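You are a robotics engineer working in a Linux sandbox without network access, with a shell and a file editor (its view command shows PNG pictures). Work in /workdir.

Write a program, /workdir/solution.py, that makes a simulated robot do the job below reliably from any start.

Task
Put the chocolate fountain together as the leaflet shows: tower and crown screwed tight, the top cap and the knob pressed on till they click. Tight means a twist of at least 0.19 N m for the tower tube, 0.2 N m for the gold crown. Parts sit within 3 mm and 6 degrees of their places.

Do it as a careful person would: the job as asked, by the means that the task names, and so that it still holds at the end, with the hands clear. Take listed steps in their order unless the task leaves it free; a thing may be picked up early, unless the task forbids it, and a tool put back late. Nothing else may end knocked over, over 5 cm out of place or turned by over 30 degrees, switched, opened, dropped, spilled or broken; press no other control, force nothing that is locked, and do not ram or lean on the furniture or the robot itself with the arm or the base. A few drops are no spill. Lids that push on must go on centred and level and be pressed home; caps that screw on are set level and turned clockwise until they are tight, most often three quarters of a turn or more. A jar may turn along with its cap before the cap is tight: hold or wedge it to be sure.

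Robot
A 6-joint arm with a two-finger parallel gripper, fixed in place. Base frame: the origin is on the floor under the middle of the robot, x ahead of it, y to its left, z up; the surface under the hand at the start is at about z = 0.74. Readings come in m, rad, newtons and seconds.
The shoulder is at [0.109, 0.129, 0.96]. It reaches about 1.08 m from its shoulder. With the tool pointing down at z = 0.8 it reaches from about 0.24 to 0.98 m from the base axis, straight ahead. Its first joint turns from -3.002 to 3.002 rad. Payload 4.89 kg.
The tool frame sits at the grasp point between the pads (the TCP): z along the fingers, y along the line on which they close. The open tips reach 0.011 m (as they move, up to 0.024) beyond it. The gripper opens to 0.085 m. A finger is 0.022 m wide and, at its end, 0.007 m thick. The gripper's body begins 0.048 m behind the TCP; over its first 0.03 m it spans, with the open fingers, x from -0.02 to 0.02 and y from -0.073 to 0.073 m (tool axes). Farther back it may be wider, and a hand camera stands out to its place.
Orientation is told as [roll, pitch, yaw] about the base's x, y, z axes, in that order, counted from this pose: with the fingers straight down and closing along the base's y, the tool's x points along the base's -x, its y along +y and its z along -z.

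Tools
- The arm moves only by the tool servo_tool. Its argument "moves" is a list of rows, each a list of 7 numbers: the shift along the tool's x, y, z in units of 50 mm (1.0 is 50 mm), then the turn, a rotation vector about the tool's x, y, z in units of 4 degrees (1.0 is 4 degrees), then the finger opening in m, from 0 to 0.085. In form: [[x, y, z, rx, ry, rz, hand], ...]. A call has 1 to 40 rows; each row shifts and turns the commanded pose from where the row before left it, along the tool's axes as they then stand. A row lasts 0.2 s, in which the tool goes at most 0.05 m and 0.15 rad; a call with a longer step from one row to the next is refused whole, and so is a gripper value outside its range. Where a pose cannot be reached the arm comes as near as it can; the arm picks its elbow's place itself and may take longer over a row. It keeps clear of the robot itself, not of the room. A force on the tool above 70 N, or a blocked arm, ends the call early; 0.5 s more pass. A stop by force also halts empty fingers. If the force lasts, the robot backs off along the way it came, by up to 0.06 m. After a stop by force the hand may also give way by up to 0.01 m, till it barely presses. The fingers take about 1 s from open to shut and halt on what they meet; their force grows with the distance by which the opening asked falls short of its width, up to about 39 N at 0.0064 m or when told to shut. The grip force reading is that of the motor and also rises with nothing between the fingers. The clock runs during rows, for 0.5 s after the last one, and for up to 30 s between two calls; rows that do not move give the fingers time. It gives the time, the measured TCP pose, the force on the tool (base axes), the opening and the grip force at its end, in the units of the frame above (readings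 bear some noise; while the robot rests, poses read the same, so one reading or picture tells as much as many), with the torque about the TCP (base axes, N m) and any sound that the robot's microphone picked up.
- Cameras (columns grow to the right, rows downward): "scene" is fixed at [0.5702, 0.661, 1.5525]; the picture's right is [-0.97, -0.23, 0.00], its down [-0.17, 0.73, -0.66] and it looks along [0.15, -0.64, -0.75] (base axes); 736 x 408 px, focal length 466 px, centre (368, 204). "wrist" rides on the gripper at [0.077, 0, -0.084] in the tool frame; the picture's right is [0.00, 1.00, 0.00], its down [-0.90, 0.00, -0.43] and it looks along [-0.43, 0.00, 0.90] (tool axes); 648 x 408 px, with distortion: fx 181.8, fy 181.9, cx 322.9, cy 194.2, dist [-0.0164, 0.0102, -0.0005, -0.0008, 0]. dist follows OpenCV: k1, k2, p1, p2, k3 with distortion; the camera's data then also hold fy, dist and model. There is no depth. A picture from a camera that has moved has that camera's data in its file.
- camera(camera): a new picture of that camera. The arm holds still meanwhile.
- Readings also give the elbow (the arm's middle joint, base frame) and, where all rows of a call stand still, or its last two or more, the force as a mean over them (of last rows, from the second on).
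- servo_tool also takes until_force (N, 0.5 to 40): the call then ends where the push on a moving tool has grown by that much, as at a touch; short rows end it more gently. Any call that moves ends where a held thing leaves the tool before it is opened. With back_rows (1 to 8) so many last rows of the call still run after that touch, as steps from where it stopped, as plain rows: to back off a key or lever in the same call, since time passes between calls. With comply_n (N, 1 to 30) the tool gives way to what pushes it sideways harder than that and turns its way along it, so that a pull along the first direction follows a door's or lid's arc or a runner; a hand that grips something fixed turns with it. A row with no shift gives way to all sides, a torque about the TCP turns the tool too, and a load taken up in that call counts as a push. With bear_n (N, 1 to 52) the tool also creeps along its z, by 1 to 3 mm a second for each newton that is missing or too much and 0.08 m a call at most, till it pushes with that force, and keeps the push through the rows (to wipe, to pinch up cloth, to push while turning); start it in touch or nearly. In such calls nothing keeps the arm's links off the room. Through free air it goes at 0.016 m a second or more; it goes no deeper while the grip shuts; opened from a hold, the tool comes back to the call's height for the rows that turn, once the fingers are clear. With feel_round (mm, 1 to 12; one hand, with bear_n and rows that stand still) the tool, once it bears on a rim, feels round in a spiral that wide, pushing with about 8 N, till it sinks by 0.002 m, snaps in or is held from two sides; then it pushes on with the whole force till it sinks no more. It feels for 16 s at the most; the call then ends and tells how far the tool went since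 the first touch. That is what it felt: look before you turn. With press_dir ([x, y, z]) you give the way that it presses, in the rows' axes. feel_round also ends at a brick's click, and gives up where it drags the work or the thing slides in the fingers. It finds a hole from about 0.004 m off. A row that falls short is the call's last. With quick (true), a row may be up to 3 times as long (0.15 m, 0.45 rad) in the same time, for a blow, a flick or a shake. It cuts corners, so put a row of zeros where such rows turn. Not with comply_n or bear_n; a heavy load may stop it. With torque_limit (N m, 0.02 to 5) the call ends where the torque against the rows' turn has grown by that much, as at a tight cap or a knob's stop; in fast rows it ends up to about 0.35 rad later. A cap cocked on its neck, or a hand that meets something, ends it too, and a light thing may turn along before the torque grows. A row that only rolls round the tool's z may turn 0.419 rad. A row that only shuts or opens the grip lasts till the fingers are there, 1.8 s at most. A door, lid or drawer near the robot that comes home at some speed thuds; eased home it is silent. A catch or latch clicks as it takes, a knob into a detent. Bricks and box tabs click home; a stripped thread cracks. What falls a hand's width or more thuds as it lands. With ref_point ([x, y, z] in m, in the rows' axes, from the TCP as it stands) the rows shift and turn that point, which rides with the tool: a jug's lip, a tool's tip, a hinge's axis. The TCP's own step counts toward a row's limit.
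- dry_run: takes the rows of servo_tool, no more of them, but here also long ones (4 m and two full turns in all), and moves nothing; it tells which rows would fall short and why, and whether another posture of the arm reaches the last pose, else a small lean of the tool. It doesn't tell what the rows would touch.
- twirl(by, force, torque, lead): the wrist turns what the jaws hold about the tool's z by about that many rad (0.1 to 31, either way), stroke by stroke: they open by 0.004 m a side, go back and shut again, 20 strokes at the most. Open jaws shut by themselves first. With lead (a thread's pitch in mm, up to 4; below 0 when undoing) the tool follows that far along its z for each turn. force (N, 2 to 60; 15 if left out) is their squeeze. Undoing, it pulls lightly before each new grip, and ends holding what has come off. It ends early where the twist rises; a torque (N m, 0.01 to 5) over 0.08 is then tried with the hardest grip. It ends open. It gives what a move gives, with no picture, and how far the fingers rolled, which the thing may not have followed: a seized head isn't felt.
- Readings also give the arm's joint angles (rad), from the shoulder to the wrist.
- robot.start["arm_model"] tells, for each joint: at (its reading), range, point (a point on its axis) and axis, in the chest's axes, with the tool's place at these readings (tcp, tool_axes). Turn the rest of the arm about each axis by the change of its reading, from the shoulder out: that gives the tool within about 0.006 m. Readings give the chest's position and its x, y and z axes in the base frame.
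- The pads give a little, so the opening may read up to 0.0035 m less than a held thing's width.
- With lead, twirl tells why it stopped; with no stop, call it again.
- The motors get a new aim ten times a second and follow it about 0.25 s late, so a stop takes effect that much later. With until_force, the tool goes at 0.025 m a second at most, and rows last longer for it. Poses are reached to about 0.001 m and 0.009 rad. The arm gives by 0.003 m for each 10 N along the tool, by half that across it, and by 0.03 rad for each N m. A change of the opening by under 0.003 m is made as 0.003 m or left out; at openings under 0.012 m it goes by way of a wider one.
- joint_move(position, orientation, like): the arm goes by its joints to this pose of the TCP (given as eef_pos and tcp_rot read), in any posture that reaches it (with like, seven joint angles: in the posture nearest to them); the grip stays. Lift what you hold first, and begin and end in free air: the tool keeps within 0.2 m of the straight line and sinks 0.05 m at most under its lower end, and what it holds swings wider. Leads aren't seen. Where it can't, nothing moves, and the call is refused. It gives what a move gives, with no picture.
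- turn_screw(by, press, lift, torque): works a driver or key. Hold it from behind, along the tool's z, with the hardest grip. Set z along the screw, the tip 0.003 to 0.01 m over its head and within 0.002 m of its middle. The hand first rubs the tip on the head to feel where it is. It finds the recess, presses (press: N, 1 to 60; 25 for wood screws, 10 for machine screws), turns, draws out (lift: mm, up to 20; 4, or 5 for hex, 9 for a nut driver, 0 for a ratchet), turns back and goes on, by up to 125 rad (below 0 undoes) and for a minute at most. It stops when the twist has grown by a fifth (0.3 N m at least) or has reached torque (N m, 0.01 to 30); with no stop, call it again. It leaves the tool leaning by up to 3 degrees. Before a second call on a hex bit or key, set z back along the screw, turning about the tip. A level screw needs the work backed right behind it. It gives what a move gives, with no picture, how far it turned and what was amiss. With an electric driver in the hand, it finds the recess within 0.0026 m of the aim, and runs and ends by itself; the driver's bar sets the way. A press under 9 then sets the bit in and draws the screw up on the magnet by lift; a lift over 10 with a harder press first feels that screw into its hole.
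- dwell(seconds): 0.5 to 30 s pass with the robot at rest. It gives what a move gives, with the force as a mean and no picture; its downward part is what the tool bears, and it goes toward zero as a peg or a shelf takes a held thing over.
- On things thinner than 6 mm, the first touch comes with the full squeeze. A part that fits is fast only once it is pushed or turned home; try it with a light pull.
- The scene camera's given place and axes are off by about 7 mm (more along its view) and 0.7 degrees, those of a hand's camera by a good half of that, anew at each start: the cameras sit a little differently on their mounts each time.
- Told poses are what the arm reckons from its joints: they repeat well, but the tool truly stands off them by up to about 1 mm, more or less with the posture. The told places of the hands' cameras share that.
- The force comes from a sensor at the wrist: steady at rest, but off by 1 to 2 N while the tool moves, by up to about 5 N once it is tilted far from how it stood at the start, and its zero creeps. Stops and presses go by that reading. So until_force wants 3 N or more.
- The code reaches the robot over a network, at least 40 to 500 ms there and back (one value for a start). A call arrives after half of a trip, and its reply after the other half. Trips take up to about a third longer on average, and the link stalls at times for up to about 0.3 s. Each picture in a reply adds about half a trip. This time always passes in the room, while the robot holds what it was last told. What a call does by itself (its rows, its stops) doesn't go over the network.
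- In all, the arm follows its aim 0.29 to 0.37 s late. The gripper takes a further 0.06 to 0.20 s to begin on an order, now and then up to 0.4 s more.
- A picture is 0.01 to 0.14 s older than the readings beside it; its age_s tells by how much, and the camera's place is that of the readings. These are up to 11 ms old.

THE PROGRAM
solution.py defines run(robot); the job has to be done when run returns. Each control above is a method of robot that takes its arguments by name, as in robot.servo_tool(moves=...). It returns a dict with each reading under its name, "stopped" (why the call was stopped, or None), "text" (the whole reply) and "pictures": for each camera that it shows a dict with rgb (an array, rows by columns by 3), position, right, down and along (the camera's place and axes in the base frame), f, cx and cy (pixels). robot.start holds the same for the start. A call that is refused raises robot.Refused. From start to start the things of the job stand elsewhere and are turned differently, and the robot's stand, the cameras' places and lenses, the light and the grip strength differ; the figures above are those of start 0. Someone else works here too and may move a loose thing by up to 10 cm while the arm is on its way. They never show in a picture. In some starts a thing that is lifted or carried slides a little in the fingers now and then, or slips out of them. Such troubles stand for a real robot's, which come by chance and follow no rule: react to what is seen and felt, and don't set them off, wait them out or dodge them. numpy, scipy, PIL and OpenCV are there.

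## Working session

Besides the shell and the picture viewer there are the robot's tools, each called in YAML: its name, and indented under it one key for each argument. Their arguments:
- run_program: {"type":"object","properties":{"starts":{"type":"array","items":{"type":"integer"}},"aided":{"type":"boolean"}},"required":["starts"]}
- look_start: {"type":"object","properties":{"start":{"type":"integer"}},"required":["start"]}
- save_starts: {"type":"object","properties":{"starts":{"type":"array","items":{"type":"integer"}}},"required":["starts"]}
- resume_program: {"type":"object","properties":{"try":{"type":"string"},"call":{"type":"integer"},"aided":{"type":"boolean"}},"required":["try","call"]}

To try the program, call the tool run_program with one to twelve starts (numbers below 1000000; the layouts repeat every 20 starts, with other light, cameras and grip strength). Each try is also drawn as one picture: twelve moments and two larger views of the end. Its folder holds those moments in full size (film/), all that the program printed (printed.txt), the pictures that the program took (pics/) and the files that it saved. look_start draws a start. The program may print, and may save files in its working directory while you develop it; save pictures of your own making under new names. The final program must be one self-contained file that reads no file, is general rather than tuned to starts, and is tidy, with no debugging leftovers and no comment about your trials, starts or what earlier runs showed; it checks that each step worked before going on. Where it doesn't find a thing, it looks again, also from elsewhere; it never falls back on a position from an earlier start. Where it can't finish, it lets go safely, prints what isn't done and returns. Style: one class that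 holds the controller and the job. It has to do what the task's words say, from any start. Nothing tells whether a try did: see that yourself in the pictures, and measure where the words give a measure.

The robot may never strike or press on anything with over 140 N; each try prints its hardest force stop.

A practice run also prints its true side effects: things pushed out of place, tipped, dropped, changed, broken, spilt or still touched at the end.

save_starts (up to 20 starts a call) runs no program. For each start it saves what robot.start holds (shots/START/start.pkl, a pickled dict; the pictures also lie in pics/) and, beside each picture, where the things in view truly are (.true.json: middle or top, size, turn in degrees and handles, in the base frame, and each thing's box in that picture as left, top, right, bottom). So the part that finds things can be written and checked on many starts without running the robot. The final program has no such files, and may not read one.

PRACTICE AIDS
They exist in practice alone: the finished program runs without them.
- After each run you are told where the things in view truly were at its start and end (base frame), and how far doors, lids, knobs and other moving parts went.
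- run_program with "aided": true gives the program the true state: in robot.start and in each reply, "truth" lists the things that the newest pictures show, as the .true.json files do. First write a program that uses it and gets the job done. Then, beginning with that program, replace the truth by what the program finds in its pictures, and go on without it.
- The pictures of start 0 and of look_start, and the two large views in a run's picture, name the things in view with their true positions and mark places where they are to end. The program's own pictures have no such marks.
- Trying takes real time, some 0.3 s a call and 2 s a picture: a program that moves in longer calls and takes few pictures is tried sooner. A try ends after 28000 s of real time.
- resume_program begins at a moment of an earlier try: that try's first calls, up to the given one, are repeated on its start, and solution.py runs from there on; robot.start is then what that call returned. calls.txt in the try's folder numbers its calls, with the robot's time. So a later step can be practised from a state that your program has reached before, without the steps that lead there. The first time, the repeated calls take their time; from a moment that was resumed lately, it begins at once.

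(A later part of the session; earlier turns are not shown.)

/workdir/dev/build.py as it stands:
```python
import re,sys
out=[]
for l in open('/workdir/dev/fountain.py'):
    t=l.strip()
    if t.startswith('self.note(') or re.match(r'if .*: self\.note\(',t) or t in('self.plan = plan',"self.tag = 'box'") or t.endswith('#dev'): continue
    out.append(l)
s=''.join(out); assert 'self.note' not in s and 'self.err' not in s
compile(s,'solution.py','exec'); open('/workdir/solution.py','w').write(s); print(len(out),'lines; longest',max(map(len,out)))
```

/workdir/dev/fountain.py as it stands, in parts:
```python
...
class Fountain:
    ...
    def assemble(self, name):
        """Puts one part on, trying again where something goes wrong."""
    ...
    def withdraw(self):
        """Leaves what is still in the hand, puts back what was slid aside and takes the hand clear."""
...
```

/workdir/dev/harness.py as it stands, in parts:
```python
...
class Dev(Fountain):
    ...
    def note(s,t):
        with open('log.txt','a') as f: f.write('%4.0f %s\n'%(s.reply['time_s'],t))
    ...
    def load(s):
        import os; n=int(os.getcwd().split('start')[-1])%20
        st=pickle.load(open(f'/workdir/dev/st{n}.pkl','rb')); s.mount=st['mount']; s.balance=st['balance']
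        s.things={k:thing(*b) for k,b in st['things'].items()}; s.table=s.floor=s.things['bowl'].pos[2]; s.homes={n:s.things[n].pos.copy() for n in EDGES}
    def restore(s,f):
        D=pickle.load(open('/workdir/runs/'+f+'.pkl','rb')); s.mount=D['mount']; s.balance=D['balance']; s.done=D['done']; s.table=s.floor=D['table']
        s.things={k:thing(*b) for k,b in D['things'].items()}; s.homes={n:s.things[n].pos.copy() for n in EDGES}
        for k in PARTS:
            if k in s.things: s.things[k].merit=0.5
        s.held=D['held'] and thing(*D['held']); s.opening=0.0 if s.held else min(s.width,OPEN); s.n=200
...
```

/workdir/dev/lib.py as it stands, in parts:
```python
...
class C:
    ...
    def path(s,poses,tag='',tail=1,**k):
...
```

```bash
cd /workdir; sed -n 1560,1870p dev/fountain.py
```

```text
        """Takes a part that has just been measured. Returns the plan, or None if the part isn't in the hand."""
        def pose():
            turned = self.things[name].rot @ SIDES[plan.side]
            return self.things[name].pos + turned @ plan.hold.pos, turned @ plan.hold.rot

        known = self.things[name]
        if name == 'auger' and np.linalg.norm(known.pos - self.things['auger peg'].pos) < 0.008:
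            known.rot = self.things['tier board'].rot.copy()
        for plan in self.plans(name)[:8]:
            pos, rot = pose()
            if self.travel(self.inverse(pos - STANDOFF * rot[:, 2], rot), plan.opening):
                break
            self.mishaps.append((pos, rot))
        else:
            return None
        self.plan = plan
        seen = self.look()
        body = self.fit(known, known.views + [seen], [0.003, 0.003, 0.003, 0.05, 0.05, 1e-4], (2, 1.5, 1.2, 1.2))
        self.note('standoff %.2f of %.2f' % (self.score(body, [seen]), known.score))
        if self.score(body, [seen]) < 0.3 * known.score:
            self.mishaps.append((pos, rot))
            return None
        known.pos, known.rot = body.pos, known.rot if name == 'auger' and known.rot[2, 2] > 0.9999 else body.rot
        pos, rot = pose()
        self.move(pos - 0.025 * rot[:, 2], rot)
        if self.move(pos, rot, until_force=5):
            self.settle(pos, rot)
            self.grip(0)
            if abs(self.width - plan.hold.width + 0.0015) < (0.01 if plan.parks else 0.005):
                self.held = thing(known.kind, -plan.hold.pos @ plan.hold.rot, (SIDES[plan.side] @ plan.hold.rot).T)
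                del self.things[name]
                if self.move(self.pos + plan.lift, step=0.02, until_force=15):
                    return plan
                self.things[name] = known
                self.move(pos, until_force=7)
            self.held = None
            self.grip(plan.opening)
        self.mishaps.append((pos, rot))
        self.move(pos - STANDOFF * rot[:, 2], step=0.02)
        return None

    def in_hand(self):
        """The held part in the base frame."""
        return thing(self.held.kind, self.pos + self.rot @ self.held.pos, self.rot @ self.held.rot)

    def measure_held(self, seen):
        """Finds how the part sits between the fingers, and returns the score of that pose."""
        known, reaches = self.in_hand(), (2.5, 2, 1.5, 1.2)
        long = known.kind in PEGS
        kept = self.fit(known, [seen], [0.001, 0.0003, 0.001, 0.01 if long else 0.004, 0.04, 0.004], reaches, self.rot)
        angles = np.arange(-24, 25, 1.5 if long else 4) * DEG
        slips = np.array(list(product(np.arange(-9, 10, 1.5) * MM, np.arange(-8, 41 if long else 23, 2) * MM, angles)))
        ways = np.cross(known.rot[:, 2], self.rot[:, 1]), -known.rot[:, 2]
        pinch, twist = self.pos + 0.01 * self.rot[:, 2], turn(slips[:, 2:] * self.rot[:, 1])
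        pos, rot = pinch + twist @ (known.pos - pinch) + slips[:, :2] @ ways, twist @ known.rot
        chances = np.exp(-np.square(slips / [0.02, 0.06 if long else 0.04, 30 * DEG]).sum(1))
        straight = max(np.flatnonzero(~slips[:, ::2].any(1)),
                       key=lambda k: self.score(thing(known.kind, pos[k], rot[k]), [seen]) * chances[k])
        body, bar = kept, 1.15 * kept.score
        for k in (straight, (self.sweep(known.kind, [seen], pos, rot, 0.7) * chances).argmax()):
            spread = [0.003, 0.0003, 0.003, 0.01, 0.04 if k == straight else 0.1, 0.004]
            slid = self.fit(thing(known.kind, pos[k], rot[k]), [seen], spread, reaches, self.rot)
            if slid.score * chances[k] > bar:
                body, bar = slid, slid.score * chances[k]
        self.note('kept %.2f %s slid %.2f x%.2f %s' % (kept.score, self.err(kept), body.score, bar / body.score if body is not kept else 0, self.err(body)))
        self.held = thing(body.kind, (body.pos - self.pos) @ self.rot, self.rot.T @ body.rot)
        return body.score

    def let_go(self, name=None):
        """Opens the fingers and draws back; a held part is noted where it is left."""
        if self.held:
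            self.things[name], self.held = self.in_hand(), None
        self.grip(self.width + 0.011)
        self.move(self.pos - STANDOFF * self.rot[:, 2], step=0.02)

    def park(self, name, plan):
        """Sets the held part down on the table."""
        if not plan.parks:
            del plan.hold.options
            plan = self.destination(name, plan, self.rests(name))
        if plan and self.travel(plan.above):
            self.measure_held(self.look())
            body = self.in_hand()
            if body.rot[2, 2] > 0.9:
                self.move(self.pos, upright(body.rot) @ self.held.rot.T)
        self.set_down(name)

    def set_down(self, name):
        """Lowers the held part till it touches and leaves it there."""
        self.move(self.pos + (self.table - self.pos[2]) * UP, step=0.02, until_force=5)
        self.let_go(name)

    def lose(self, name):
        """Notes that a part has slipped out, and where it is likely to be."""
        body, self.held = self.in_hand(), None
        self.things[name] = body
        if self.threaded(name):
            body.pos = self.seat(name)
        else:
            landing = body.rot if name in PEGS else upright(body.rot)
            pos, rot = self.resting(body.kind, middle(body)[None], landing[None])
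            self.things[name] = thing(body.kind, pos[0], rot[0])
        self.opening = OPEN if self.gaps(self.joints, hand_balls(OPEN), [name]) > 0.005 else 0.0
        self.send(np.zeros((5, 6)))
        if self.width > self.opening + 0.006:
            self.let_go()

    # ------------------------------------------------------------------ putting on

    def lower(self, name, fall):
        """Feels the held part down onto its place; tells whether it went on."""
        spec, level = PARTS[name], upright(self.in_hand().rot)
        if name == 'auger':
            off = heading(self.things['control box'].rot.T @ level)
            level = about('z', -((off + np.pi / 4) % (np.pi / 2) - np.pi / 4)) @ level
        rot = level @ self.held.rot.T
        goal = self.seat(name) + fall * UP - rot @ self.held.pos
        self.settle(np.append(goal[:2], self.pos[2]), rot)
        touches = []
        for poke in POKES:
            if poke.any():
                self.move(self.pos + 0.003 * UP, rot)
                self.move(np.append(goal[:2] + poke, self.pos[2]), rot)
            beyond = np.append(goal[:2] + poke, goal[2] - (0 if fall else 0.005))
            for force in (7, 12):
                through = self.move(beyond, rot, step=0.02, until_force=force)
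                short = self.pos[2] - goal[2]
                if short > 0.002 or poke.any() or short < -0.002: self.note(f'{name} short {short / MM:.1f} poke {(poke / MM).round(1)}')
                if through or short < 0.003:
                    return True
                if name == 'auger' and short < (0.0135 if len(touches) < 6 else 0.02):
                    return self.key(goal[2])
                if short + fall > spec.caught:
                    break
            else:
                return True
            touches.append(short)
            if 0.006 < touches[0] - short < 0.03:       # the part is sliding up between the fingers
                break
        return False

    def key(self, height):
        """Twists the auger in its socket until it sinks onto the drive, and the TCP to that height."""
        foot, rot, sunk = self.in_hand().pos, self.rot, max(height + 0.003, self.pos[2] - 0.008)
        arm = self.pos - foot
        for angle in np.append(np.arange(7, 50, 7), -np.arange(7, 50, 7)) * DEG:
            pos, axes = foot + about('z', angle) @ arm, about('z', angle) @ rot
            if self.room(pos + 0.002 * UP, axes, hand_balls(self.width)) > 0.002:
                self.move(self.pos + (pos[2] + 0.0015 - self.pos[2]) * UP)
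                self.move(pos + 0.0015 * UP, axes)
                self.move(np.append(pos[:2], height - 0.003), axes, step=0.02, until_force=7)
                self.note(f'key {angle / DEG:.0f} short {(self.pos[2] - height) / MM:.1f}')
                if self.pos[2] < sunk:
                    return True
        return False

    def press(self):
        """Pushes down till something clicks; tells whether it did."""
        for force in (15, 25, 35):
            self.move(self.pos - 0.012 * UP, step=0.002, until_force=force)
            if self.clicked:
                return True
            self.move(self.pos + 0.003 * UP)
        return False

    def put_on(self, name, plan):
        """Carries the held part to its place and leaves it there; tells whether that worked."""
        for attempt in range(2):
            if not self.travel(plan.above):
                break
            seen = self.look()
            if self.measure_held(seen) < 0.8 * PARTS[name].sure and name not in self.regripped:
                self.regripped.add(name)
                break
            if attempt or not self.base_stands(seen):
                self.follow_base()
                del plan.hold.options
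                plan = self.destination(name, plan) or plan
                if not self.travel(plan.above):
                    break
            hover, self.clicked = self.pos[2], False
            if self.lower(name, plan.fall) and (name not in PRESSED or self.press()):
                self.let_go(name)
                body = self.things[name]
                body.pos, body.rot = np.append(self.seat(name)[:2], body.pos[2] - plan.fall), upright(body.rot)
                return True
            self.move(self.pos + 0.003 * UP)
            self.move(np.append(self.pos[:2], hover + 0.02), step=0.02, until_force=15)
            if self.pos[2] < hover - 0.003:
                self.let_go(name)
                return False
        self.park(name, plan)
        return False

    def tighten(self, zero):
        """Turns the gripped part on in small steps while it resists; tells whether it came tight."""
        twists = []
        while self.joints[5] < 2.95 and len(twists) < 20:
            self.send(np.array([[0, 0, 0, 0, 0, 0.035]]))
            twists.append(self.torque[2] - zero)
            if twists[-1] > TIGHT or len(twists) > 3 and min(twists[-4:]) > 0.85 * TIGHT:
                self.note('twists %s' % np.round(twists, 2))
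                return True
            if len(twists) > 5 and twists[-1] < 0.08:
                break
        return False

    def screw(self, name):
        """Turns a part clockwise from above; tells whether it sank along its thread and came tight."""
        body, (radius, low, _) = self.things[name], PARTS[name].grips[0]
        pos, first = body.pos + (low + finger_tip(2 * radius)) * UP, body.pos[2]
        q = self.inverse(pos + STANDOFF * UP, DOWNWARD)
        q[5] = -2.9
        if not self.allowed(q) or not self.travel(q, 2 * radius + 0.016):
            raise Unfinished(f'the {name} is out of reach')
        rot, tight = self.forward(q).rot, False
        self.move(pos, rot, until_force=5)
        for _ in range(6):
            self.settle(pos, rot)
            self.send(np.zeros((2, 6)))
            zero = self.torque[2]
            self.grip(0)
            if abs(self.width - 2 * radius) > 0.006:
                break
            while self.joints[5] < 2.6 and not tight:
                count = min(int((2.8 - self.joints[5]) / 0.14), 14)
                rows = np.tile([0, 0, PITCH * 0.14 / (2 * np.pi), 0, 0, 0.14], (count, 1))
                free = self.send(rows, torque_limit=0.1) and self.torque[2] - zero < 0.1
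                tight = not free and self.tighten(zero)
            body.pos[2] += self.pos[2] - pos[2]
            pos[2] = self.pos[2]
            if tight:
                break
            self.grip(2 * radius + 0.012)
            self.send(np.tile([0, 0, 0, 0, 0, (-2.9 - self.joints[5]) / 16], (16, 1)))
        self.let_go()
        self.note('screwed %s by %.1f' % (tight, (first - body.pos[2]) / MM))
        return tight

    def confirm(self, name):
        """Looks from the side whether a part is on, and as low as it should be; notes where it seems to be."""
        kind, goal, views = PARTS[name].kind, self.seat(name) - SINK.get(name, 0) * UP, []
        rises = np.arange(-0.002, PARTS[name].mouth - PARTS[name].seat + 0.01, 0.001)
        spins = SIDES[::4] if name == 'auger' else SIDES[:1]
        for _ in range(2):
            seen = self.peer(goal + SHAPES[kind].middle, 0.19, views, skip=PARTS, slant=50 * DEG)
            if not seen:
                break
            views.append(seen)
            scores = np.array([max(self.score(thing(kind, goal + rise * UP, spin), [seen]) for spin in spins)
                               for rise in rises])
            low, higher = scores[:6].max(), scores[6:].max()
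            self.note('confirm %.2f at %.0f, high %.2f at %.0f' % (low, rises[scores[:6].argmax()] / MM, higher, rises[6 + scores[6:].argmax()] / MM))
            high = higher > (1.1 * low if name == 'auger' else 1.3 * low + 0.1)
            self.things[name].pos = goal + high * rises[scores.argmax()] * UP
            if low > 0.18 and not high:
                return True
        return not views

    def assemble(self, name):
        """Puts one part on, trying again where something goes wrong."""
        self.mishaps = []
        for _ in range(8):
            try:
                self.slack = 0.0
                if name == 'knob':
                    self.find_pin()
                self.locate(name)
                low = self.things[name].pos[2] < self.seat(name)[2] + 0.003
                on = low and self.threaded(name) and name not in PRESSED
                if not on:
                    plan = self.pick_up(name)
                    if plan and plan.parks:
                        self.park(name, plan)
                    elif plan:
                        on = self.put_on(name, plan)
                if on and (name not in SCREWED or self.screw(name)) and self.confirm(name):
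                    self.done.append(name)
                    return
            except Slipped:
                self.lose(name)
        raise Unfinished(f'the {name} would not go on')

    def withdraw(self):
        """Leaves what is still in the hand, puts back what was slid aside and takes the hand clear."""
        self.slack, self.bumps = 0.0, 0
        if self.held:
            with suppress(Slipped):
                self.set_down(self.held.kind)
            self.held = None
        with suppress(Unfinished):
            self.put_back()
        if self.done:
            self.peer(self.seat('large tier'), 0.38, skip=self.things)

    def work(self):
        """The whole job."""
        try:
            self.survey()
            for name in PARTS:
                self.assemble(name)
        except (Unfinished, self.robot.Refused) as reason:
            missing = ', '.join(name for name in PARTS if name not in self.done)
            print(f'Stopped: {reason}. Not put on: {missing}.')
        with suppress(Unfinished, self.robot.Refused):
            self.withdraw()


def run(robot):
    Fountain(robot).work()
```

```bash
cd /workdir; tail -45 runs/047_start178/log.txt | cut -c1-220; grep -n "" runs/047_start178/calls.txt | awk -F'[ :]+' '1' | sed -n 1,5p
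```

```text
 401 bowl 0.84 n 164 moved [ 0.3 -0.   0.2]
 412 confirm 0.42 at 0, high 0.35 at 27
 418 SMALL TIER v50 inspect S0.73 trust 1.74 err [ 0.5 -1.2  0.3] tilt 0.7/0
 421 standoff 0.82 of 0.73
 432 picked lean 0 w 0.0437 fall 0 c0.2 slack 0
 437 kept 0.68 err [ 0.8 -0.2  1.4] tilt 1.0/0 slid 0.68 x0.00 err [ 0.8 -0.2  1.4] tilt 1.0/0
 437 bowl 0.86 n 131 moved [ 0.1 -0.   0.6]
 449 confirm 0.52 at 2, high 0.39 at 6
 455 CROWN v55 inspect S0.86 trust 2.05 err [-0.6 -0.7  0.7] tilt 0.3/0
 459 standoff 0.78 of 0.86
 471 picked lean 0 w 0.0502 fall 0 c0.2 slack 0
 474 kept 0.54 err [ 0.4 -0.9  0.9] tilt 0.7/1 slid 0.54 x0.00 err [ 0.4 -0.9  0.9] tilt 0.7/1
 474 bowl 0.84 n 161 moved [ 0.1 -0.1  0.2]
 554 twists [0.22 0.26 0.31]
 557 screwed True by 4.4
 559 confirm 0.65 at -2, high 0.24 at 10
 565 CAP v60 inspect S0.43 trust 0.43 err [-54.5  -3.2   0.9] tilt 6.2/0
 572 CAP v62 inspect S0.28 trust 0.00 err [-67.  -11.2  -5.2] tilt 95.0/0
 578 CAP v64 inspect S0.67 trust 1.76 err [-0.9 -0.6  0.3] tilt 1.4/0
 582 standoff 0.63 of 0.67
 590 picked lean 0 w 0.0156 fall 0 c0.2 slack 0
 594 > carry cap p[0.3795, -0.6022, 1.0546] F[0.1, 0.3, -0.5] w0.0 ['heard: thud', 'stopped in row 16: the held thing left the tool; the commanded pose is now the measured one']
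 594 SLIPPED cap at [  1. -63. 289.]
 601 CAP v67 inspect S0.37 trust 0.00 err [ 56.2 -10.7 164.6] tilt 122.5/120
 632 CAP v77 inspect S0.33 trust 0.86 err [ 0.2 -0.5 -1.3] tilt 116.8/120
 680 standoff 0.57 of 0.33
 685 NOT PICKED lean -68 w 0.0243 fall 0 c7.2 slack 0.008
 689 CAP v89 inspect S0.54 trust 1.43 err [0.5 0.3 0.6] tilt 122.2/120
 695 standoff 0.58 of 0.54
 700 NOT PICKED lean -75 w 0.0247 fall 0 c10.8 slack 0.008
 704 CAP v92 inspect S0.47 trust 1.23 err [ 0.5  0.1 -0.4] tilt 120.3/120
 711 standoff 0.58 of 0.47
 716 NOT PICKED lean -68 w 0.0460 fall 0 c10.7 slack 0.008
 720 CAP v95 inspect S0.42 trust 1.11 err [ 0.6  0.3 -0.3] tilt 121.0/120
 731 standoff 0.42 of 0.42
 736 NOT PICKED lean -75 w 0.0460 fall 0 c13.8 slack 0.008
 740 CAP v98 inspect S0.47 trust 1.23 err [ 1.   0.2 -0.4] tilt 121.0/120
 747 standoff 0.47 of 0.47
 752 NOT PICKED lean -75 w 0.0460 fall 0 c18.0 slack 0.008
 756 CAP v101 inspect S0.43 trust 1.12 err [ 0.8  0.3 -0.4] tilt 120.0/120
 768 standoff 0.61 of 0.43
 773 NOT PICKED lean -68 w 0.0460 fall 0 c22.0 slack 0.008
 776 CAP v104 inspect S0.46 trust 1.21 err [ 0.4 -0.   0.5] tilt 120.7/120
 783 standoff 0.50 of 0.46
 788 NOT PICKED lean -82 w 0.0410 fall 0 c17.9 slack 0.008
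1:1 3.3 s servo_tool
2:2 3.4 s camera
3:3 6.8 s servo_tool
4:4 7.0 s camera
5:5 10.3 s servo_tool
```

```bash
cd /workdir; awk '$2>592 && $2<690' runs/047_start178/calls.txt | tr '\n' ';'; echo; sed -n 300,362p dev/fountain.py; cat dev/dropper.py
```

```text
308 593.9 s servo_tool;309 596.9 s servo_tool;310 598.3 s servo_tool;311 598.5 s camera;312 600.6 s servo_tool;313 600.8 s camera;314 606.2 s servo_tool;315 606.4 s camera;316 608.2 s servo_tool;317 608.5 s camera;318 610.3 s servo_tool;319 610.5 s camera;320 613.1 s servo_tool;321 613.3 s camera;322 616.8 s servo_tool;323 617.0 s camera;324 619.0 s servo_tool;325 619.1 s camera;326 620.7 s servo_tool;327 620.9 s camera;328 622.6 s servo_tool;329 622.8 s camera;330 630.3 s servo_tool;331 630.6 s camera;332 632.5 s servo_tool;333 632.6 s camera;334 642.3 s servo_tool;335 642.5 s camera;336 645.6 s servo_tool;337 645.7 s camera;338 648.5 s servo_tool;339 648.6 s camera;340 651.2 s servo_tool;341 651.4 s camera;342 653.9 s servo_tool;343 654.0 s camera;344 656.2 s servo_tool;345 656.3 s camera;346 659.0 s servo_tool;347 659.2 s camera;348 661.4 s servo_tool;349 661.5 s camera;350 663.7 s servo_tool;351 663.9 s camera;352 679.5 s servo_tool;353 679.7 s camera;354 681.0 s servo_tool;355 682.9 s servo_tool;356 684.6 s servo_tool;357 686.3 s servo_tool;358 686.5 s camera;359 689.1 s servo_tool;360 689.2 s camera;
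    return turn(unit(np.cross(rot[:, 2], UP)) * angle_between(rot[:, 2], UP)) @ rot


def heading(rot):
    """The turn about the vertical."""
    return np.arctan2(rot[1, 0], rot[0, 0])


def finger_tip(opening):
    """How far the finger tips reach beyond the TCP."""
    return np.sqrt(0.0571 ** 2 - (opening / 2 - 0.0049) ** 2) - 0.032


def hand_balls(opening):
    """Balls (x, y, z, radius) that cover the hand, in the tool frame."""
    half, tip = opening / 2 / MM, finger_tip(opening) / MM
    swing = np.arcsin(37.6 / 57.1) - np.arcsin((half - 4.9) / 57.1)
    knuckle = np.array([30.6, -83]) + 31.8 * np.array([np.cos(swing - 0.13), np.sin(swing - 0.13)])
    joint, inner = np.array([half + 25.7, tip - 51]), np.array([half + 7.8, tip - 44.6])
    side = [(x * (11 - radius), half + radius, tip - z, radius) for x in (-1, 0, 1)
            for z, radius in ((3.5, 3.5), (7, 4.8), (12, 5.7), (19, 5.7), (26, 5.7), (33, 6))]
    side += [(x, half + y, tip - z, 0) for x in (-11, 11)
             for y, z in ((1, 0), (6, 0), (1, 10), (9, 10), (1, 20), (9, 20))]
    for a, b, xs, radius, n in ((inner, joint, (-7, 7), 8, 3), (joint, knuckle, (-7, 7), 8, 5),
                                (knuckle, (30.6, -83), (0,), 10, 3), (inner, (12.7, -76.6), (-13, 0, 13), 7, 6)):
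        side += [(x, y, z, radius) for x in xs for y, z in np.linspace(a, b, n)]
    side += [(x, 14, -64, 16) for x in (-4, 4)] + [(0, 12, -94, 30), (-43, 7, -95, 13), (-43, 7, -110, 13)]
    side += [(-55, 17, -84, 0)]
    side = np.array(side, float)
    centre = [(0, 0, -64, 17), (0, 0, -125, 40), (0, 0, -150, 40), (0, 0, -175, 42), (0, 0, -205, 46),
              (55, 0, -116, 12), (84, 0, -98, 23)]
    return np.vstack([side, side * [1, -1, 1, 1], centre]) * MM


class Unfinished(Exception):
    """A step of the job can't be done."""


class Slipped(Exception):
    """The held part has left the fingers."""


class Fountain:
    """Controller and job."""

    def __init__(self, robot):
        self.robot = robot
        self.shoulder = np.append(ARM_FOOT, robot.start['chest position'][2])
        self.opening = OPEN
        self.mount = np.zeros(6)        # how far the hand camera is off its told place and axes
        self.balance = np.ones(3)       # gains that take out its colour cast
        self.table = TABLE
        self.floor = TABLE + 0.19       # the robot keeps above this until it knows what stands on the table
        self.things = {}
        self.homes = {}                 # where the base and the leaflet stood at first
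        self.done = []
        self.mishaps = []               # TCP poses at which the present part could not be taken
        self.regripped = set()          # parts that were set down again because they sat oddly in the hand
        self.slack = 0.0                # margin that is given up where nothing else works
        self.held = None                # the held part, in the tool frame
        self.clicked = False
        self.bumps = 0                  # how often the robot has been stopped by something that it did not expect
        self.read(robot.start)
import os
from harness import *
class Dropper(Dev):
    """practice only: lets go of parts on the way"""
    drops={n:1 for n in PARTS}; span=(0.05,1.0)
    def __init__(s,robot):
        super().__init__(robot); s.rng=np.random.default_rng(int(os.getcwd().split('start')[-1])); s.left={n:int(s.rng.uniform()<(0.35 if n in PEGS or 'tier' in n else 0.6 if n in RINGS else 1)) for n in PARTS}; s.cut=None
    def put_on(s,name,plan):
        if s.left.get(name,0)>0: s.left[name]-=1; s.cut=s.rng.uniform(*s.span)
        return super().put_on(name,plan)
    def send(s,rows,**o):
        if s.cut is None or not s.held or len(rows)<3: return super().send(rows,**o)
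        k=int(s.cut*len(rows)); s.cut=None; rows=rows[:k+1]
        op=np.zeros(len(rows)); op[-2:]=min(s.width+0.012,OPEN)
        s.read(s.robot.servo_tool(moves=np.c_[rows[:,:3]/0.05,rows[:,3:]/(4*DEG),op].tolist())); raise Slipped
    def lose(s,name):
        s.at=((middle(s.in_hand())-s.things['bowl'].pos)@s.things['control box'].rot*1e3).round(); kind=s.held.kind
        Fountain.lose(s,name); s.robot.dwell(seconds=2)
        T=[t for c in ('scene','wrist') for t in s.robot.camera(camera=c).get('truth',[]) if KIND.get(t['name'])==kind]
        rel=lambda t:((np.array(t['centre'])-s.things['bowl'].pos)@s.things['control box'].rot*1e3).round()
        s.note('DROP %s at %s -> %s'%(name,s.at,sorted({'%s t%d'%(rel(t),t['tilt']) for t in T})))
    def assemble(s,name):
        t=s.reply['time_s']
        try: super().assemble(name); s.note('RESULT %s ok %.0f'%(name,s.reply['time_s']-t))
        except Unfinished as e: s.note('RESULT %s FAIL %s'%(name,e)); raise
def run(robot):
    F=Dropper(robot)
    try: F.work()
    except Exception: F.note(traceback.format_exc()); print(traceback.format_exc()[-400:])
    print('done',len(F.done),'t',F.reply['time_s'])
```

```bash
cd /workdir; cat > solution.py <<'E'
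import sys; sys.path.insert(0,'/workdir/dev')
from harness import *
def run(robot):
    F=Dev(robot); F.restore('047_start178/v089'); F.held=None
    try:
        for n in ('cap','knob'): F.assemble(n)
        F.withdraw()
    except Exception: F.note(traceback.format_exc()); print(traceback.format_exc()[-400:])
    print('done',len(F.done),'t',F.reply['time_s'])
E
python3 - <<'E'
import pickle
D=pickle.load(open('/workdir/runs/047_start178/v089.pkl','rb'))
print(D['done'],D['things']['cap'],D['things']['bowl'][1],D['held'],D['things']['leaflet'][1])
D=pickle.load(open('/workdir/runs/047_start178/v077.pkl','rb'))
print(D['done'],D['things']['cap'],D['things']['bowl'][1],D['held'],D['things']['leaflet'][1])
E
```

```text
['auger', 'tube', 'guard', 'large tier', 'lower spacer', 'middle tier', 'upper spacer', 'small tier', 'crown'] ('cap', array([ 0.33676661, -0.58518058,  0.76024794]), array([[-6.65275126e-02,  9.90507153e-01,  1.20289942e-01],
       [ 4.83656797e-01,  1.37459548e-01, -8.64396307e-01],
       [-8.72725726e-01,  6.72911667e-04, -4.88210359e-01]])) [ 0.42216749 -0.55643124  0.74096245] None [ 0.56602266 -0.68784305  0.74214485]
['auger', 'tube', 'guard', 'large tier', 'lower spacer', 'middle tier', 'upper spacer', 'small tier', 'crown'] ('cap', array([ 0.32906895, -0.59870764,  0.74307581]), array([[ 0.96405677,  0.00318554,  0.26567724],
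       [-0.05559136,  0.98021477,  0.18997001],
       [-0.25981559, -0.19791123,  0.94515978]])) [ 0.42216749 -0.55643124  0.74096245] None [ 0.56602266 -0.68784305  0.74214485]
```

resume_program:
  try: "047_start178"
  call: 333
  aided: true

```text
start 178: the program ran to its end; ended at 788 s after 85 calls; force stops 0; side effects: none; picture: runs/048_start178/film.png
truly, at the start (base frame, m): fountain base middle [0.401, -0.535, 0.789], turned -134.0 degrees; auger middle [0.595, -0.476, 0.837], turned -137.0 degrees; pierced guard ring middle [0.546, -0.423, 0.761], turned -137.0 degrees; large fountain tier middle [0.671, -0.388, 0.765], turned -137.0 degrees; black spacer middle [0.511, -0.323, 0.759], turned -121.0 degrees; middle fountain tier middle [0.247, -0.831, 0.764], turned 46.0 degrees; black spacer middle [0.245, -0.618, 0.759], turned -135.0 degrees; small fountain tier middle [0.6, -0.282, 0.765], turned 137.0 degrees; tower tube middle [0.426, -0.749, 0.76], turned -15.0 degrees; gold crown middle [0.293, -0.666, 0.761], turned -135.0 degrees; white top cap middle [0.166, -0.755, 0.761], turned 136.0 degrees; red knob middle [0.127, -0.703, 0.757], turned 154.0 degrees; blue peg board middle [0.258, -0.718, 0.752], turned -135.0 degrees; blue tier board middle [0.609, -0.381, 0.751], turned -137.0 degrees
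truly, at the end (base frame, m): fountain base middle [0.401, -0.535, 0.789], turned -134.0 degrees; auger middle [0.422, -0.556, 0.891], turned -134.0 degrees; pierced guard ring middle [0.422, -0.556, 0.815], turned -151.0 degrees; large fountain tier middle [0.423, -0.555, 0.863], turned -167.0 degrees; middle fountain tier middle [0.422, -0.556, 0.905], turned 61.0 degrees; small fountain tier middle [0.421, -0.556, 0.947], turned 107.0 degrees; gold crown middle [0.422, -0.556, 0.977], turned 53.0 degrees; white top cap middle [0.422, -0.556, 0.997], turned 114.0 degrees; red knob middle [0.33, -0.466, 0.78], turned -168.0 degrees; blue peg board middle [0.258, -0.718, 0.752], turned -135.0 degrees
done 11 t 787.5
```

```bash
cd /workdir; cut -c1-200 runs/048_start178/log.txt
```

```text
 637 CAP v201 inspect S0.49 trust 1.29 err [ 0.9  0.1 -0.2] tilt 117.9/120
 650 standoff 0.34 of 0.49
 661 picked lean -30 w 0.0323 fall 0 c1.7 PARKS slack 0.004
 661 PARK cap
 669 kept 0.02 err [  1.3  -1.3 -15.3] tilt 117.8/90 slid 0.17 x0.88 err [-5.6  8.9 -8.9] tilt 117.8/90
 681 CAP v205 inspect S0.58 trust 1.53 err [ 0.3 -0.1  0.6] tilt 118.7/120
 688 standoff 0.62 of 0.58
 700 picked lean -75 w 0.0353 fall 0 c7.4 PARKS slack 0
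 700 PARK cap
 703 kept 0.59 err [-0.8  0.9  1. ] tilt 48.0/50 slid 0.59 x0.00 err [-0.8  0.9  1. ] tilt 48.0/50
 715 CAP v209 inspect S0.75 trust 1.97 err [ 0.2 -0.3  0.8] tilt 1.0/0
 719 standoff 0.74 of 0.75
 727 picked lean 7 w 0.0160 fall 0 c0.2 slack 0
 732 kept 0.56 err [ 0.  -0.9  0.5] tilt 0.1/1 slid 0.56 x0.00 err [ 0.  -0.9  0.5] tilt 0.1/1
 732 bowl 0.83 n 158 moved [ 0.  -0.1  0.2]
 737 > carry cap p[0.4204, -0.5559, 1.0232] F[-0.1, -0.4, 1.2] w0.016 ['heard: snap', 'stopped in row 8: the force on the tool changed by as much as was asked; the commanded pose now lies on the ro']
 743 confirm 0.67 at 1, high 0.38 at 4
 749 pin 0.49 [ 0.6  0.9 -1.3]
 754 KNOB v216 inspect S0.81 trust 2.14 err [ 0.3 -0.1  0.7] tilt 0.9/0
 757 standoff 0.78 of 0.81
 768 picked lean 7 w 0.0270 fall 0 c0.6 slack 0
 772 kept 0.61 err [-0.1 -1.   0.9] tilt 0.7/0 slid 0.61 x0.00 err [-0.1 -1.   0.9] tilt 0.7/0
 772 bowl 0.69 n 78 moved [-0.3 -0.1  0. ]
 779 > carry knob p[0.3284, -0.4667, 0.8018] F[-1.1, -0.1, -1.7] w0.027 ['heard: snap', 'stopped in row 6: the force on the tool changed by as much as was asked; the commanded pose now lies on the ro'
 784 confirm 0.77 at -1, high 0.40 at 4
```

```bash
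cd /workdir; cp dev/fountain.py dev/fountain_v6.py; python3 dev/build.py; python3 -m pyflakes solution.py 2>&1 | head; grep -n "note\|#dev\|self.tag\|self.plan\b" solution.py | head
```

```text
1854 lines; longest 120
python3.13: No module named pyflakes
1619:        """Opens the fingers and draws back; a held part is noted where it is left."""
1786:        """Looks from the side whether a part is on, and as low as it should be; notes where it seems to be."""
```

run_program:
  starts: [200,201,202,203,204,205,206,207,208,209,210,211]

```text
start 200: the program ran to its end; ended at 652 s after 338 calls; force stops 0; side effects: none; picture: runs/049_start200/film.png
truly, at the start (base frame, m): fountain base middle [0.774, -0.048, 0.789], turned -90.0 degrees; auger middle [0.85, 0.145, 0.837], turned -86.0 degrees; pierced guard ring middle [0.778, 0.14, 0.761], turned -86.0 degrees; large fountain tier middle [0.851, 0.307, 0.764], turned -27.0 degrees; black spacer middle [0.704, 0.126, 0.759], turned -111.0 degrees; middle fountain tier middle [0.853, -0.378, 0.764], turned 61.0 degrees; black spacer middle [0.689, -0.178, 0.757], turned 92.0 degrees; small fountain tier middle [0.711, 0.251, 0.765], turned -86.0 degrees; tower tube middle [0.902, -0.195, 0.765], turned 56.0 degrees; gold crown middle [0.778, -0.214, 0.761], turned -90.0 degrees; white top cap middle [0.743, -0.334, 0.761], turned -4.0 degrees; red knob middle [0.716, -0.403, 0.749], turned -166.0 degrees; blue peg board middle [0.79, -0.276, 0.752], turned -90.0 degrees
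truly, at the end (base frame, m): fountain base middle [0.774, -0.048, 0.789], turned -90.0 degrees; pierced guard ring middle [0.804, -0.049, 0.815], turned -104.0 degrees; large fountain tier middle [0.804, -0.048, 0.863], turned -61.0 degrees; middle fountain tier middle [0.803, -0.049, 0.905], turned 79.0 degrees; small fountain tier middle [0.803, -0.048, 0.947], turned -113.0 degrees; gold crown middle [0.803, -0.048, 0.977], turned 94.0 degrees; white top cap middle [0.803, -0.048, 0.997], turned 18.0 degrees; red knob middle [0.675, -0.047, 0.78], turned -91.0 degrees; blue tier board middle [0.785, 0.216, 0.751], turned -86.0 degrees; blue peg board middle [0.79, -0.276, 0.752], turned -90.0 degrees

start 201: the program ran to its end; ended at 735 s after 337 calls; force stops 0; side effects: none; picture: runs/049_start201/film.png
truly, at the start (base frame, m): fountain base middle [0.37, -0.643, 0.789], turned -131.0 degrees; auger middle [0.55, -0.589, 0.837], turned -139.0 degrees; pierced guard ring middle [0.506, -0.547, 0.761], turned -68.0 degrees; large fountain tier middle [0.726, -0.502, 0.762], turned -55.0 degrees; black spacer middle [0.578, -0.437, 0.759], turned -70.0 degrees; middle fountain tier middle [0.228, -0.887, 0.765], turned -135.0 degrees; black spacer middle [0.212, -0.688, 0.758], turned 49.0 degrees; small fountain tier middle [0.551, -0.334, 0.762], turned -167.0 degrees; tower tube middle [0.308, -0.823, 0.834], turned -135.0 degrees; gold crown middle [0.258, -0.772, 0.761], turned -135.0 degrees; white top cap middle [0.167, -0.819, 0.761], turned 149.0 degrees; red knob middle [0.09, -0.863, 0.749], turned 136.0 degrees
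truly, at the end (base frame, m): fountain base middle [0.37, -0.643, 0.789], turned -131.0 degrees; pierced guard ring middle [0.393, -0.663, 0.815], turned -78.0 degrees; large fountain tier middle [0.392, -0.663, 0.863], turned -81.0 degrees; middle fountain tier middle [0.393, -0.663, 0.905], turned -124.0 degrees; small fountain tier middle [0.392, -0.662, 0.947], turned 167.0 degrees; gold crown middle [0.392, -0.663, 0.977], turned 49.0 degrees; white top cap middle [0.392, -0.663, 0.997], turned 168.0 degrees; red knob middle [0.295, -0.579, 0.78], turned -167.0 degrees; blue tier board middle [0.568, -0.495, 0.751], turned -139.0 degrees

start 202: the program ran to its end; ended at 685 s after 380 calls; force stops 0; side effects: none; picture: runs/049_start202/film.png
truly, at the start (base frame, m): fountain base middle [0.75, -0.256, 0.789], turned -87.0 degrees; auger middle [0.86, -0.056, 0.837], turned -77.0 degrees; pierced guard ring middle [0.79, -0.072, 0.761], turned -77.0 degrees; large fountain tier middle [0.839, 0.102, 0.764], turned 29.0 degrees; black spacer middle [0.686, -0.063, 0.759], turned -160.0 degrees; middle fountain tier middle [0.843, -0.507, 0.765], turned -91.0 degrees; black spacer middle [0.682, -0.406, 0.758], turned 177.0 degrees; small fountain tier middle [0.685, 0.064, 0.765], turned 151.0 degrees; tower tube middle [0.899, -0.378, 0.765], turned 89.0 degrees; gold crown middle [0.785, -0.404, 0.761], turned -91.0 degrees; white top cap middle [0.736, -0.47, 0.761], turned -91.0 degrees; red knob middle [0.744, -0.598, 0.749], turned -179.0 degrees; blue tier board middle [0.785, 0.004, 0.751], turned -77.0 degrees
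truly, at the end (base frame, m): fountain base middle [0.75, -0.256, 0.789], turned -86.0 degrees; large fountain tier middle [0.781, -0.254, 0.863], turned -14.0 degrees; middle fountain tier middle [0.78, -0.254, 0.905], turned -82.0 degrees; small fountain tier middle [0.78, -0.255, 0.947], turned 123.0 degrees; gold crown middle [0.78, -0.254, 0.977], turned 92.0 degrees; white top cap middle [0.78, -0.254, 0.997], turned -80.0 degrees; red knob middle [0.652, -0.262, 0.78], turned -163.0 degrees; blue peg board middle [0.796, -0.466, 0.752], turned -91.0 degrees

start 203: the program ran to its end; ended at 636 s after 357 calls; force stops 0; side effects: none; picture: runs/049_start203/film.png
truly, at the start (base frame, m): fountain base middle [0.722, -0.205, 0.789], turned -95.0 degrees; auger middle [0.792, -0.032, 0.837], turned -83.0 degrees; pierced guard ring middle [0.721, -0.04, 0.761], turned -83.0 degrees; large fountain tier middle [0.788, 0.098, 0.765], turned 109.0 degrees; black spacer middle [0.859, -0.05, 0.756], turned 14.0 degrees; middle fountain tier middle [0.788, -0.466, 0.765], turned -90.0 degrees; black spacer middle [0.859, -0.366, 0.757], turned 170.0 degrees; small fountain tier middle [0.631, 0.067, 0.765], turned 152.0 degrees; tower tube middle [0.8, -0.364, 0.834], turned -90.0 degrees; gold crown middle [0.728, -0.364, 0.761], turned -90.0 degrees; white top cap middle [0.657, -0.439, 0.761], turned -78.0 degrees; red knob middle [0.75, -0.554, 0.749], turned -56.0 degrees; blue tier board middle [0.724, 0.036, 0.751], turned -83.0 degrees
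truly, at the end (base frame, m): fountain base middle [0.722, -0.205, 0.789], turned -95.0 degrees; pierced guard ring middle [0.751, -0.208, 0.815], turned -95.0 degrees; large fountain tier middle [0.752, -0.207, 0.863], turned 80.0 degrees; middle fountain tier middle [0.751, -0.208, 0.905], turned -81.0 degrees; small fountain tier middle [0.752, -0.207, 0.947], turned 131.0 degrees; gold crown middle [0.751, -0.207, 0.977], turned 92.0 degrees; white top cap middle [0.751, -0.207, 0.997], turned -71.0 degrees; red knob middle [0.624, -0.197, 0.78], turned -23.0 degrees; blue tier board middle [0.724, 0.036, 0.751], turned -83.0 degrees; fountain leaflet middle [1.004, -0.251, 0.873], turned -87.0 degrees

start 204: the program ran to its end; ended at 662 s after 341 calls; force stops 0; side effects: none; picture: runs/049_start204/film.png
truly, at the start (base frame, m): fountain base middle [0.331, -0.678, 0.789], turned -133.0 degrees; auger middle [0.529, -0.614, 0.837], turned -132.0 degrees; pierced guard ring middle [0.452, -0.562, 0.761], turned -48.0 degrees; large fountain tier middle [0.653, -0.501, 0.763], turned -104.0 degrees; black spacer middle [0.409, -0.497, 0.759], turned -13.0 degrees; middle fountain tier middle [0.146, -0.983, 0.763], turned -77.0 degrees; black spacer middle [0.154, -0.731, 0.758], turned -109.0 degrees; small fountain tier middle [0.49, -0.393, 0.765], turned 164.0 degrees; tower tube middle [0.318, -0.911, 0.763], turned -69.0 degrees; gold crown middle [0.042, -0.832, 0.758], turned -136.0 degrees; white top cap middle [0.197, -0.869, 0.761], turned 123.0 degrees; red knob middle [0.108, -0.808, 0.757], turned -124.0 degrees; blue tier board middle [0.535, -0.518, 0.751], turned -132.0 degrees
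truly, at the end (base frame, m): fountain base middle [0.331, -0.678, 0.789], turned -133.0 degrees; pierced guard ring middle [0.353, -0.699, 0.815], turned -61.0 degrees; large fountain tier middle [0.353, -0.698, 0.863], turned -134.0 degrees; middle fountain tier middle [0.354, -0.698, 0.905], turned -58.0 degrees; small fountain tier middle [0.353, -0.699, 0.947], turned 143.0 degrees; gold crown middle [0.353, -0.698, 0.977], turned 62.0 degrees; white top cap middle [0.353, -0.698, 0.997], turned 139.0 degrees; red knob middle [0.26, -0.611, 0.78], turned -105.0 degrees; blue peg board middle [0.187, -0.86, 0.752], turned -135.0 degrees

start 205: the program ran to its end; ended at 766 s after 343 calls; force stops 0; side effects: none; picture: runs/049_start205/film.png
truly, at the start (base frame, m): fountain base middle [0.474, -0.615, 0.789], turned -135.0 degrees; auger middle [0.661, -0.563, 0.837], turned -137.0 degrees; pierced guard ring middle [0.612, -0.51, 0.761], turned -137.0 degrees; large fountain tier middle [0.787, -0.432, 0.765], turned -50.0 degrees; black spacer middle [0.51, -0.44, 0.756], turned -84.0 degrees; middle fountain tier middle [0.338, -0.899, 0.764], turned 129.0 degrees; black spacer middle [0.314, -0.646, 0.756], turned 19.0 degrees; small fountain tier middle [0.639, -0.349, 0.765], turned 104.0 degrees; tower tube middle [0.415, -0.788, 0.834], turned -135.0 degrees; gold crown middle [0.364, -0.737, 0.761], turned -135.0 degrees; white top cap middle [0.176, -0.796, 0.757], turned 152.0 degrees; red knob middle [0.258, -0.796, 0.757], turned -168.0 degrees
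truly, at the end (base frame, m): fountain base middle [0.474, -0.615, 0.789], turned -135.0 degrees; auger middle [0.495, -0.636, 0.891], turned -134.0 degrees; pierced guard ring middle [0.495, -0.637, 0.815], turned -155.0 degrees; large fountain tier middle [0.495, -0.637, 0.863], turned -80.0 degrees; middle fountain tier middle [0.495, -0.637, 0.905], turned 143.0 degrees; small fountain tier middle [0.495, -0.636, 0.947], turned 81.0 degrees; gold crown middle [0.495, -0.636, 0.977], turned 53.0 degrees; white top cap middle [0.495, -0.636, 0.997], turned -177.0 degrees; red knob middle [0.405, -0.546, 0.78], turned -131.0 degrees; blue peg board middle [0.328, -0.789, 0.752], turned -135.0 degrees; fountain leaflet middle [0.662, -0.844, 0.873], turned -134.0 degrees

start 206: the program ran to its end; ended at 639 s after 333 calls; force stops 0; side effects: none; picture: runs/049_start206/film.png
truly, at the start (base frame, m): fountain base middle [0.77, -0.1, 0.789], turned -90.0 degrees; auger middle [0.85, 0.061, 0.837], turned -90.0 degrees; pierced guard ring middle [0.778, 0.061, 0.761], turned -90.0 degrees; large fountain tier middle [0.865, 0.193, 0.765], turned 45.0 degrees; black spacer middle [0.922, 0.036, 0.756], turned -95.0 degrees; middle fountain tier middle [0.807, -0.424, 0.765], turned -92.0 degrees; black spacer middle [0.9, -0.246, 0.756], turned -117.0 degrees; small fountain tier middle [0.703, 0.18, 0.765], turned 37.0 degrees; tower tube middle [0.687, -0.269, 0.767], turned -113.0 degrees; gold crown middle [0.785, -0.248, 0.761], turned 86.0 degrees; white top cap middle [0.718, -0.338, 0.761], turned -91.0 degrees; red knob middle [0.687, -0.412, 0.757], turned -64.0 degrees; blue peg board middle [0.778, -0.334, 0.752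], turned -91.0 degrees
truly, at the end (base frame, m): fountain base middle [0.77, -0.1, 0.789], turned -90.0 degrees; pierced guard ring middle [0.8, -0.101, 0.815], turned -106.0 degrees; large fountain tier middle [0.8, -0.1, 0.863], turned 22.0 degrees; middle fountain tier middle [0.8, -0.1, 0.905], turned -70.0 degrees; small fountain tier middle [0.8, -0.101, 0.947], turned 14.0 degrees; gold crown middle [0.8, -0.1, 0.977], turned -87.0 degrees; white top cap middle [0.8, -0.1, 0.997], turned -69.0 degrees; red knob middle [0.672, -0.1, 0.78], turned -42.0 degrees; blue peg board middle [0.778, -0.334, 0.752], turned -91.0 degrees; blue tier board middle [0.79, 0.136, 0.751], turned -90.0 degrees

start 207: the program ran to its end; ended at 695 s after 340 calls; force stops 0; side effects: none; picture: runs/049_start207/film.png
truly, at the start (base frame, m): fountain base middle [0.403, -0.615, 0.789], turned -135.0 degrees; auger middle [0.591, -0.544, 0.837], turned -130.0 degrees; pierced guard ring middle [0.536, -0.498, 0.761], turned -130.0 degrees; large fountain tier middle [0.681, -0.433, 0.765], turned 38.0 degrees; black spacer middle [0.429, -0.446, 0.756], turned -140.0 degrees; middle fountain tier middle [0.263, -0.851, 0.765], turned -135.0 degrees; black spacer middle [0.242, -0.642, 0.756], turned 140.0 degrees; small fountain tier middle [0.501, -0.357, 0.764], turned -12.0 degrees; tower tube middle [0.403, -0.761, 0.76], turned 40.0 degrees; gold crown middle [0.293, -0.737, 0.761], turned -135.0 degrees; white top cap middle [0.225, -0.759, 0.761], turned -12.0 degrees; red knob middle [0.141, -0.787, 0.757], turned 70.0 degrees
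truly, at the end (base frame, m): fountain base middle [0.403, -0.615, 0.789], turned -135.0 degrees; auger middle [0.424, -0.636, 0.891], turned -134.0 degrees; large fountain tier middle [0.425, -0.637, 0.863], turned 7.0 degrees; middle fountain tier middle [0.424, -0.636, 0.905], turned -121.0 degrees; small fountain tier middle [0.424, -0.637, 0.947], turned -28.0 degrees; gold crown middle [0.424, -0.636, 0.977], turned 45.0 degrees; white top cap middle [0.424, -0.636, 0.997], turned 3.0 degrees; red knob middle [0.334, -0.546, 0.78], turned 98.0 degrees; blue peg board middle [0.258, -0.789, 0.752], turned -135.0 degrees; fountain leaflet middle [0.594, -0.858, 0.873], turned -131.0 degrees

start 208: the program ran to its end; ended at 608 s after 338 calls; force stops 0; side effects: none; picture: runs/049_start208/film.png
truly, at the start (base frame, m): fountain base middle [0.489, -0.509, 0.789], turned -135.0 degrees; auger middle [0.691, -0.439, 0.837], turned -140.0 degrees; pierced guard ring middle [0.645, -0.384, 0.761], turned -140.0 degrees; large fountain tier middle [0.797, -0.342, 0.765], turned 43.0 degrees; black spacer middle [0.595, -0.333, 0.759], turned 89.0 degrees; middle fountain tier middle [0.301, -0.803, 0.762], turned -46.0 degrees; black spacer middle [0.353, -0.587, 0.759], turned -135.0 degrees; small fountain tier middle [0.681, -0.217, 0.765], turned -22.0 degrees; tower tube middle [0.528, -0.739, 0.759], turned -53.0 degrees; gold crown middle [0.401, -0.635, 0.761], turned -135.0 degrees; white top cap middle [0.298, -0.652, 0.761], turned 176.0 degrees; red knob middle [0.374, -0.73, 0.757], turned -54.0 degrees; blue peg board middle [0.366, -0.687, 0.752], turned -135.0 degrees
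truly, at the end (base frame, m): fountain base middle [0.489, -0.508, 0.789], turned -135.0 degrees; auger middle [0.51, -0.53, 0.891], turned -135.0 degrees; pierced guard ring middle [0.511, -0.53, 0.815], turned -154.0 degrees; large fountain tier middle [0.51, -0.53, 0.863], turned 14.0 degrees; middle fountain tier middle [0.51, -0.53, 0.905], turned -23.0 degrees; small fountain tier middle [0.509, -0.53, 0.947], turned -52.0 degrees; gold crown middle [0.51, -0.53, 0.977], turned 47.0 degrees; white top cap middle [0.51, -0.53, 0.997], turned -147.0 degrees; red knob middle [0.42, -0.439, 0.78], turned -76.0 degrees; blue peg board middle [0.366, -0.687, 0.752], turned -135.0 degrees; fountain leaflet middle [0.689, -0.748, 0.873], turned -135.0 degrees

start 209: the program ran to its end; ended at 636 s after 349 calls; force stops 0; side effects: none; picture: runs/049_start209/film.png
truly, at the start (base frame, m): fountain base middle [0.449, -0.511, 0.789], turned -134.0 degrees; auger middle [0.609, -0.452, 0.837], turned -135.0 degrees; pierced guard ring middle [0.59, -0.333, 0.761], turned 160.0 degrees; large fountain tier middle [0.76, -0.302, 0.763], turned -53.0 degrees; black spacer middle [0.537, -0.261, 0.758], turned -159.0 degrees; middle fountain tier middle [0.299, -0.745, 0.765], turned -135.0 degrees; black spacer middle [0.147, -0.659, 0.756], turned -147.0 degrees; small fountain tier middle [0.646, -0.205, 0.763], turned -1.0 degrees; tower tube middle [0.407, -0.703, 0.767], turned -123.0 degrees; gold crown middle [0.328, -0.631, 0.761], turned -135.0 degrees; white top cap middle [0.23, -0.663, 0.761], turned 60.0 degrees; red knob middle [0.173, -0.715, 0.755], turned 89.0 degrees
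truly, at the end (base frame, m): fountain base middle [0.449, -0.511, 0.789], turned -134.0 degrees; large fountain tier middle [0.47, -0.532, 0.863], turned -91.0 degrees; middle fountain tier middle [0.471, -0.532, 0.905], turned -113.0 degrees; small fountain tier middle [0.47, -0.532, 0.947], turned -38.0 degrees; gold crown middle [0.47, -0.531, 0.977], turned 53.0 degrees; white top cap middle [0.47, -0.531, 0.997], turned 79.0 degrees; red knob middle [0.378, -0.443, 0.78], turned 110.0 degrees; blue tier board middle [0.619, -0.356, 0.751], turned -135.0 degrees; fountain leaflet middle [0.609, -0.752, 0.873], turned -142.0 degrees

start 210: the program ran to its end; ended at 596 s after 329 calls; force stops 0; side effects: none; picture: runs/049_start210/film.png
truly, at the start (base frame, m): fountain base middle [0.62, 0.343, 0.789], turned -43.0 degrees; auger middle [0.6, 0.544, 0.837], turned -43.0 degrees; pierced guard ring middle [0.551, 0.492, 0.761], turned -43.0 degrees; large fountain tier middle [0.446, 0.692, 0.763], turned -100.0 degrees; black spacer middle [0.497, 0.435, 0.759], turned 146.0 degrees; middle fountain tier middle [0.897, 0.212, 0.765], turned -177.0 degrees; black spacer middle [0.724, 0.21, 0.759], turned -45.0 degrees; small fountain tier middle [0.422, 0.508, 0.765], turned 51.0 degrees; tower tube middle [0.823, 0.309, 0.834], turned -45.0 degrees; gold crown middle [0.772, 0.258, 0.761], turned -45.0 degrees; white top cap middle [0.766, 0.144, 0.761], turned -19.0 degrees; red knob middle [0.837, 0.074, 0.753], turned -26.0 degrees; blue peg board middle [0.824, 0.222, 0.752], turned -45.0 degrees
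truly, at the end (base frame, m): fountain base middle [0.62, 0.343, 0.789], turned -43.0 degrees; pierced guard ring middle [0.64, 0.365, 0.815], turned -52.0 degrees; large fountain tier middle [0.639, 0.365, 0.863], turned -127.0 degrees; middle fountain tier middle [0.64, 0.364, 0.905], turned -161.0 degrees; small fountain tier middle [0.64, 0.365, 0.947], turned 30.0 degrees; gold crown middle [0.64, 0.365, 0.977], turned 136.0 degrees; white top cap middle [0.64, 0.365, 0.997], turned -2.0 degrees; red knob middle [0.552, 0.271, 0.78], turned -2.0 degrees; blue tier board middle [0.505, 0.552, 0.751], turned -43.0 degrees

start 211: the program ran to its end; ended at 952 s after 487 calls; force stops 0; side effects: none; picture: runs/049_start211/film.png
truly, at the start (base frame, m): fountain base middle [0.875, -0.253, 0.789], turned 92.0 degrees; auger middle [0.75, -0.427, 0.837], turned 89.0 degrees; pierced guard ring middle [0.873, -0.428, 0.761], turned 71.0 degrees; large fountain tier middle [0.698, -0.606, 0.762], turned -123.0 degrees; black spacer middle [0.692, -0.399, 0.756], turned 172.0 degrees; middle fountain tier middle [0.74, 0.005, 0.765], turned 91.0 degrees; black spacer middle [0.919, 0.049, 0.759], turned 78.0 degrees; small fountain tier middle [0.938, -0.533, 0.764], turned 3.0 degrees; tower tube middle [0.639, -0.113, 0.76], turned 2.0 degrees; gold crown middle [0.806, -0.095, 0.761], turned 84.0 degrees; white top cap middle [0.831, -0.014, 0.761], turned 62.0 degrees; red knob middle [0.83, 0.103, 0.749], turned -35.0 degrees
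truly, at the end (base frame, m): fountain base middle [0.877, -0.249, 0.789], turned 99.0 degrees; large fountain tier middle [0.848, -0.253, 0.863], turned -93.0 degrees; middle fountain tier middle [0.848, -0.254, 0.905], turned 83.0 degrees; small fountain tier middle [0.848, -0.254, 0.947], turned 18.0 degrees; gold crown middle [0.847, -0.254, 0.977], turned -58.0 degrees; white top cap middle [0.847, -0.254, 0.997], turned 56.0 degrees; red knob middle [0.974, -0.235, 0.78], turned -139.0 degrees; fountain leaflet middle [0.537, -0.241, 0.873], turned 93.0 degrees; blue peg board middle [0.81, -0.024, 0.752], turned 90.0 degrees; blue tier board middle [0.809, -0.504, 0.751], turned 89.0 degrees
```

```bash
cd /workdir; ls runs/049_start211; for d in runs/049_*; do echo $d $(wc -c < $d/printed.txt); done; cat runs/049_start211/printed.txt | head
```

```text
calls.txt
film
film.png
pics
printed.txt
solution.py
runs/049_start200 0
runs/049_start201 0
runs/049_start202 0
runs/049_start203 0
runs/049_start204 0
runs/049_start205 0
runs/049_start206 0
runs/049_start207 0
runs/049_start208 0
runs/049_start209 0
runs/049_start210 0
runs/049_start211 0
```

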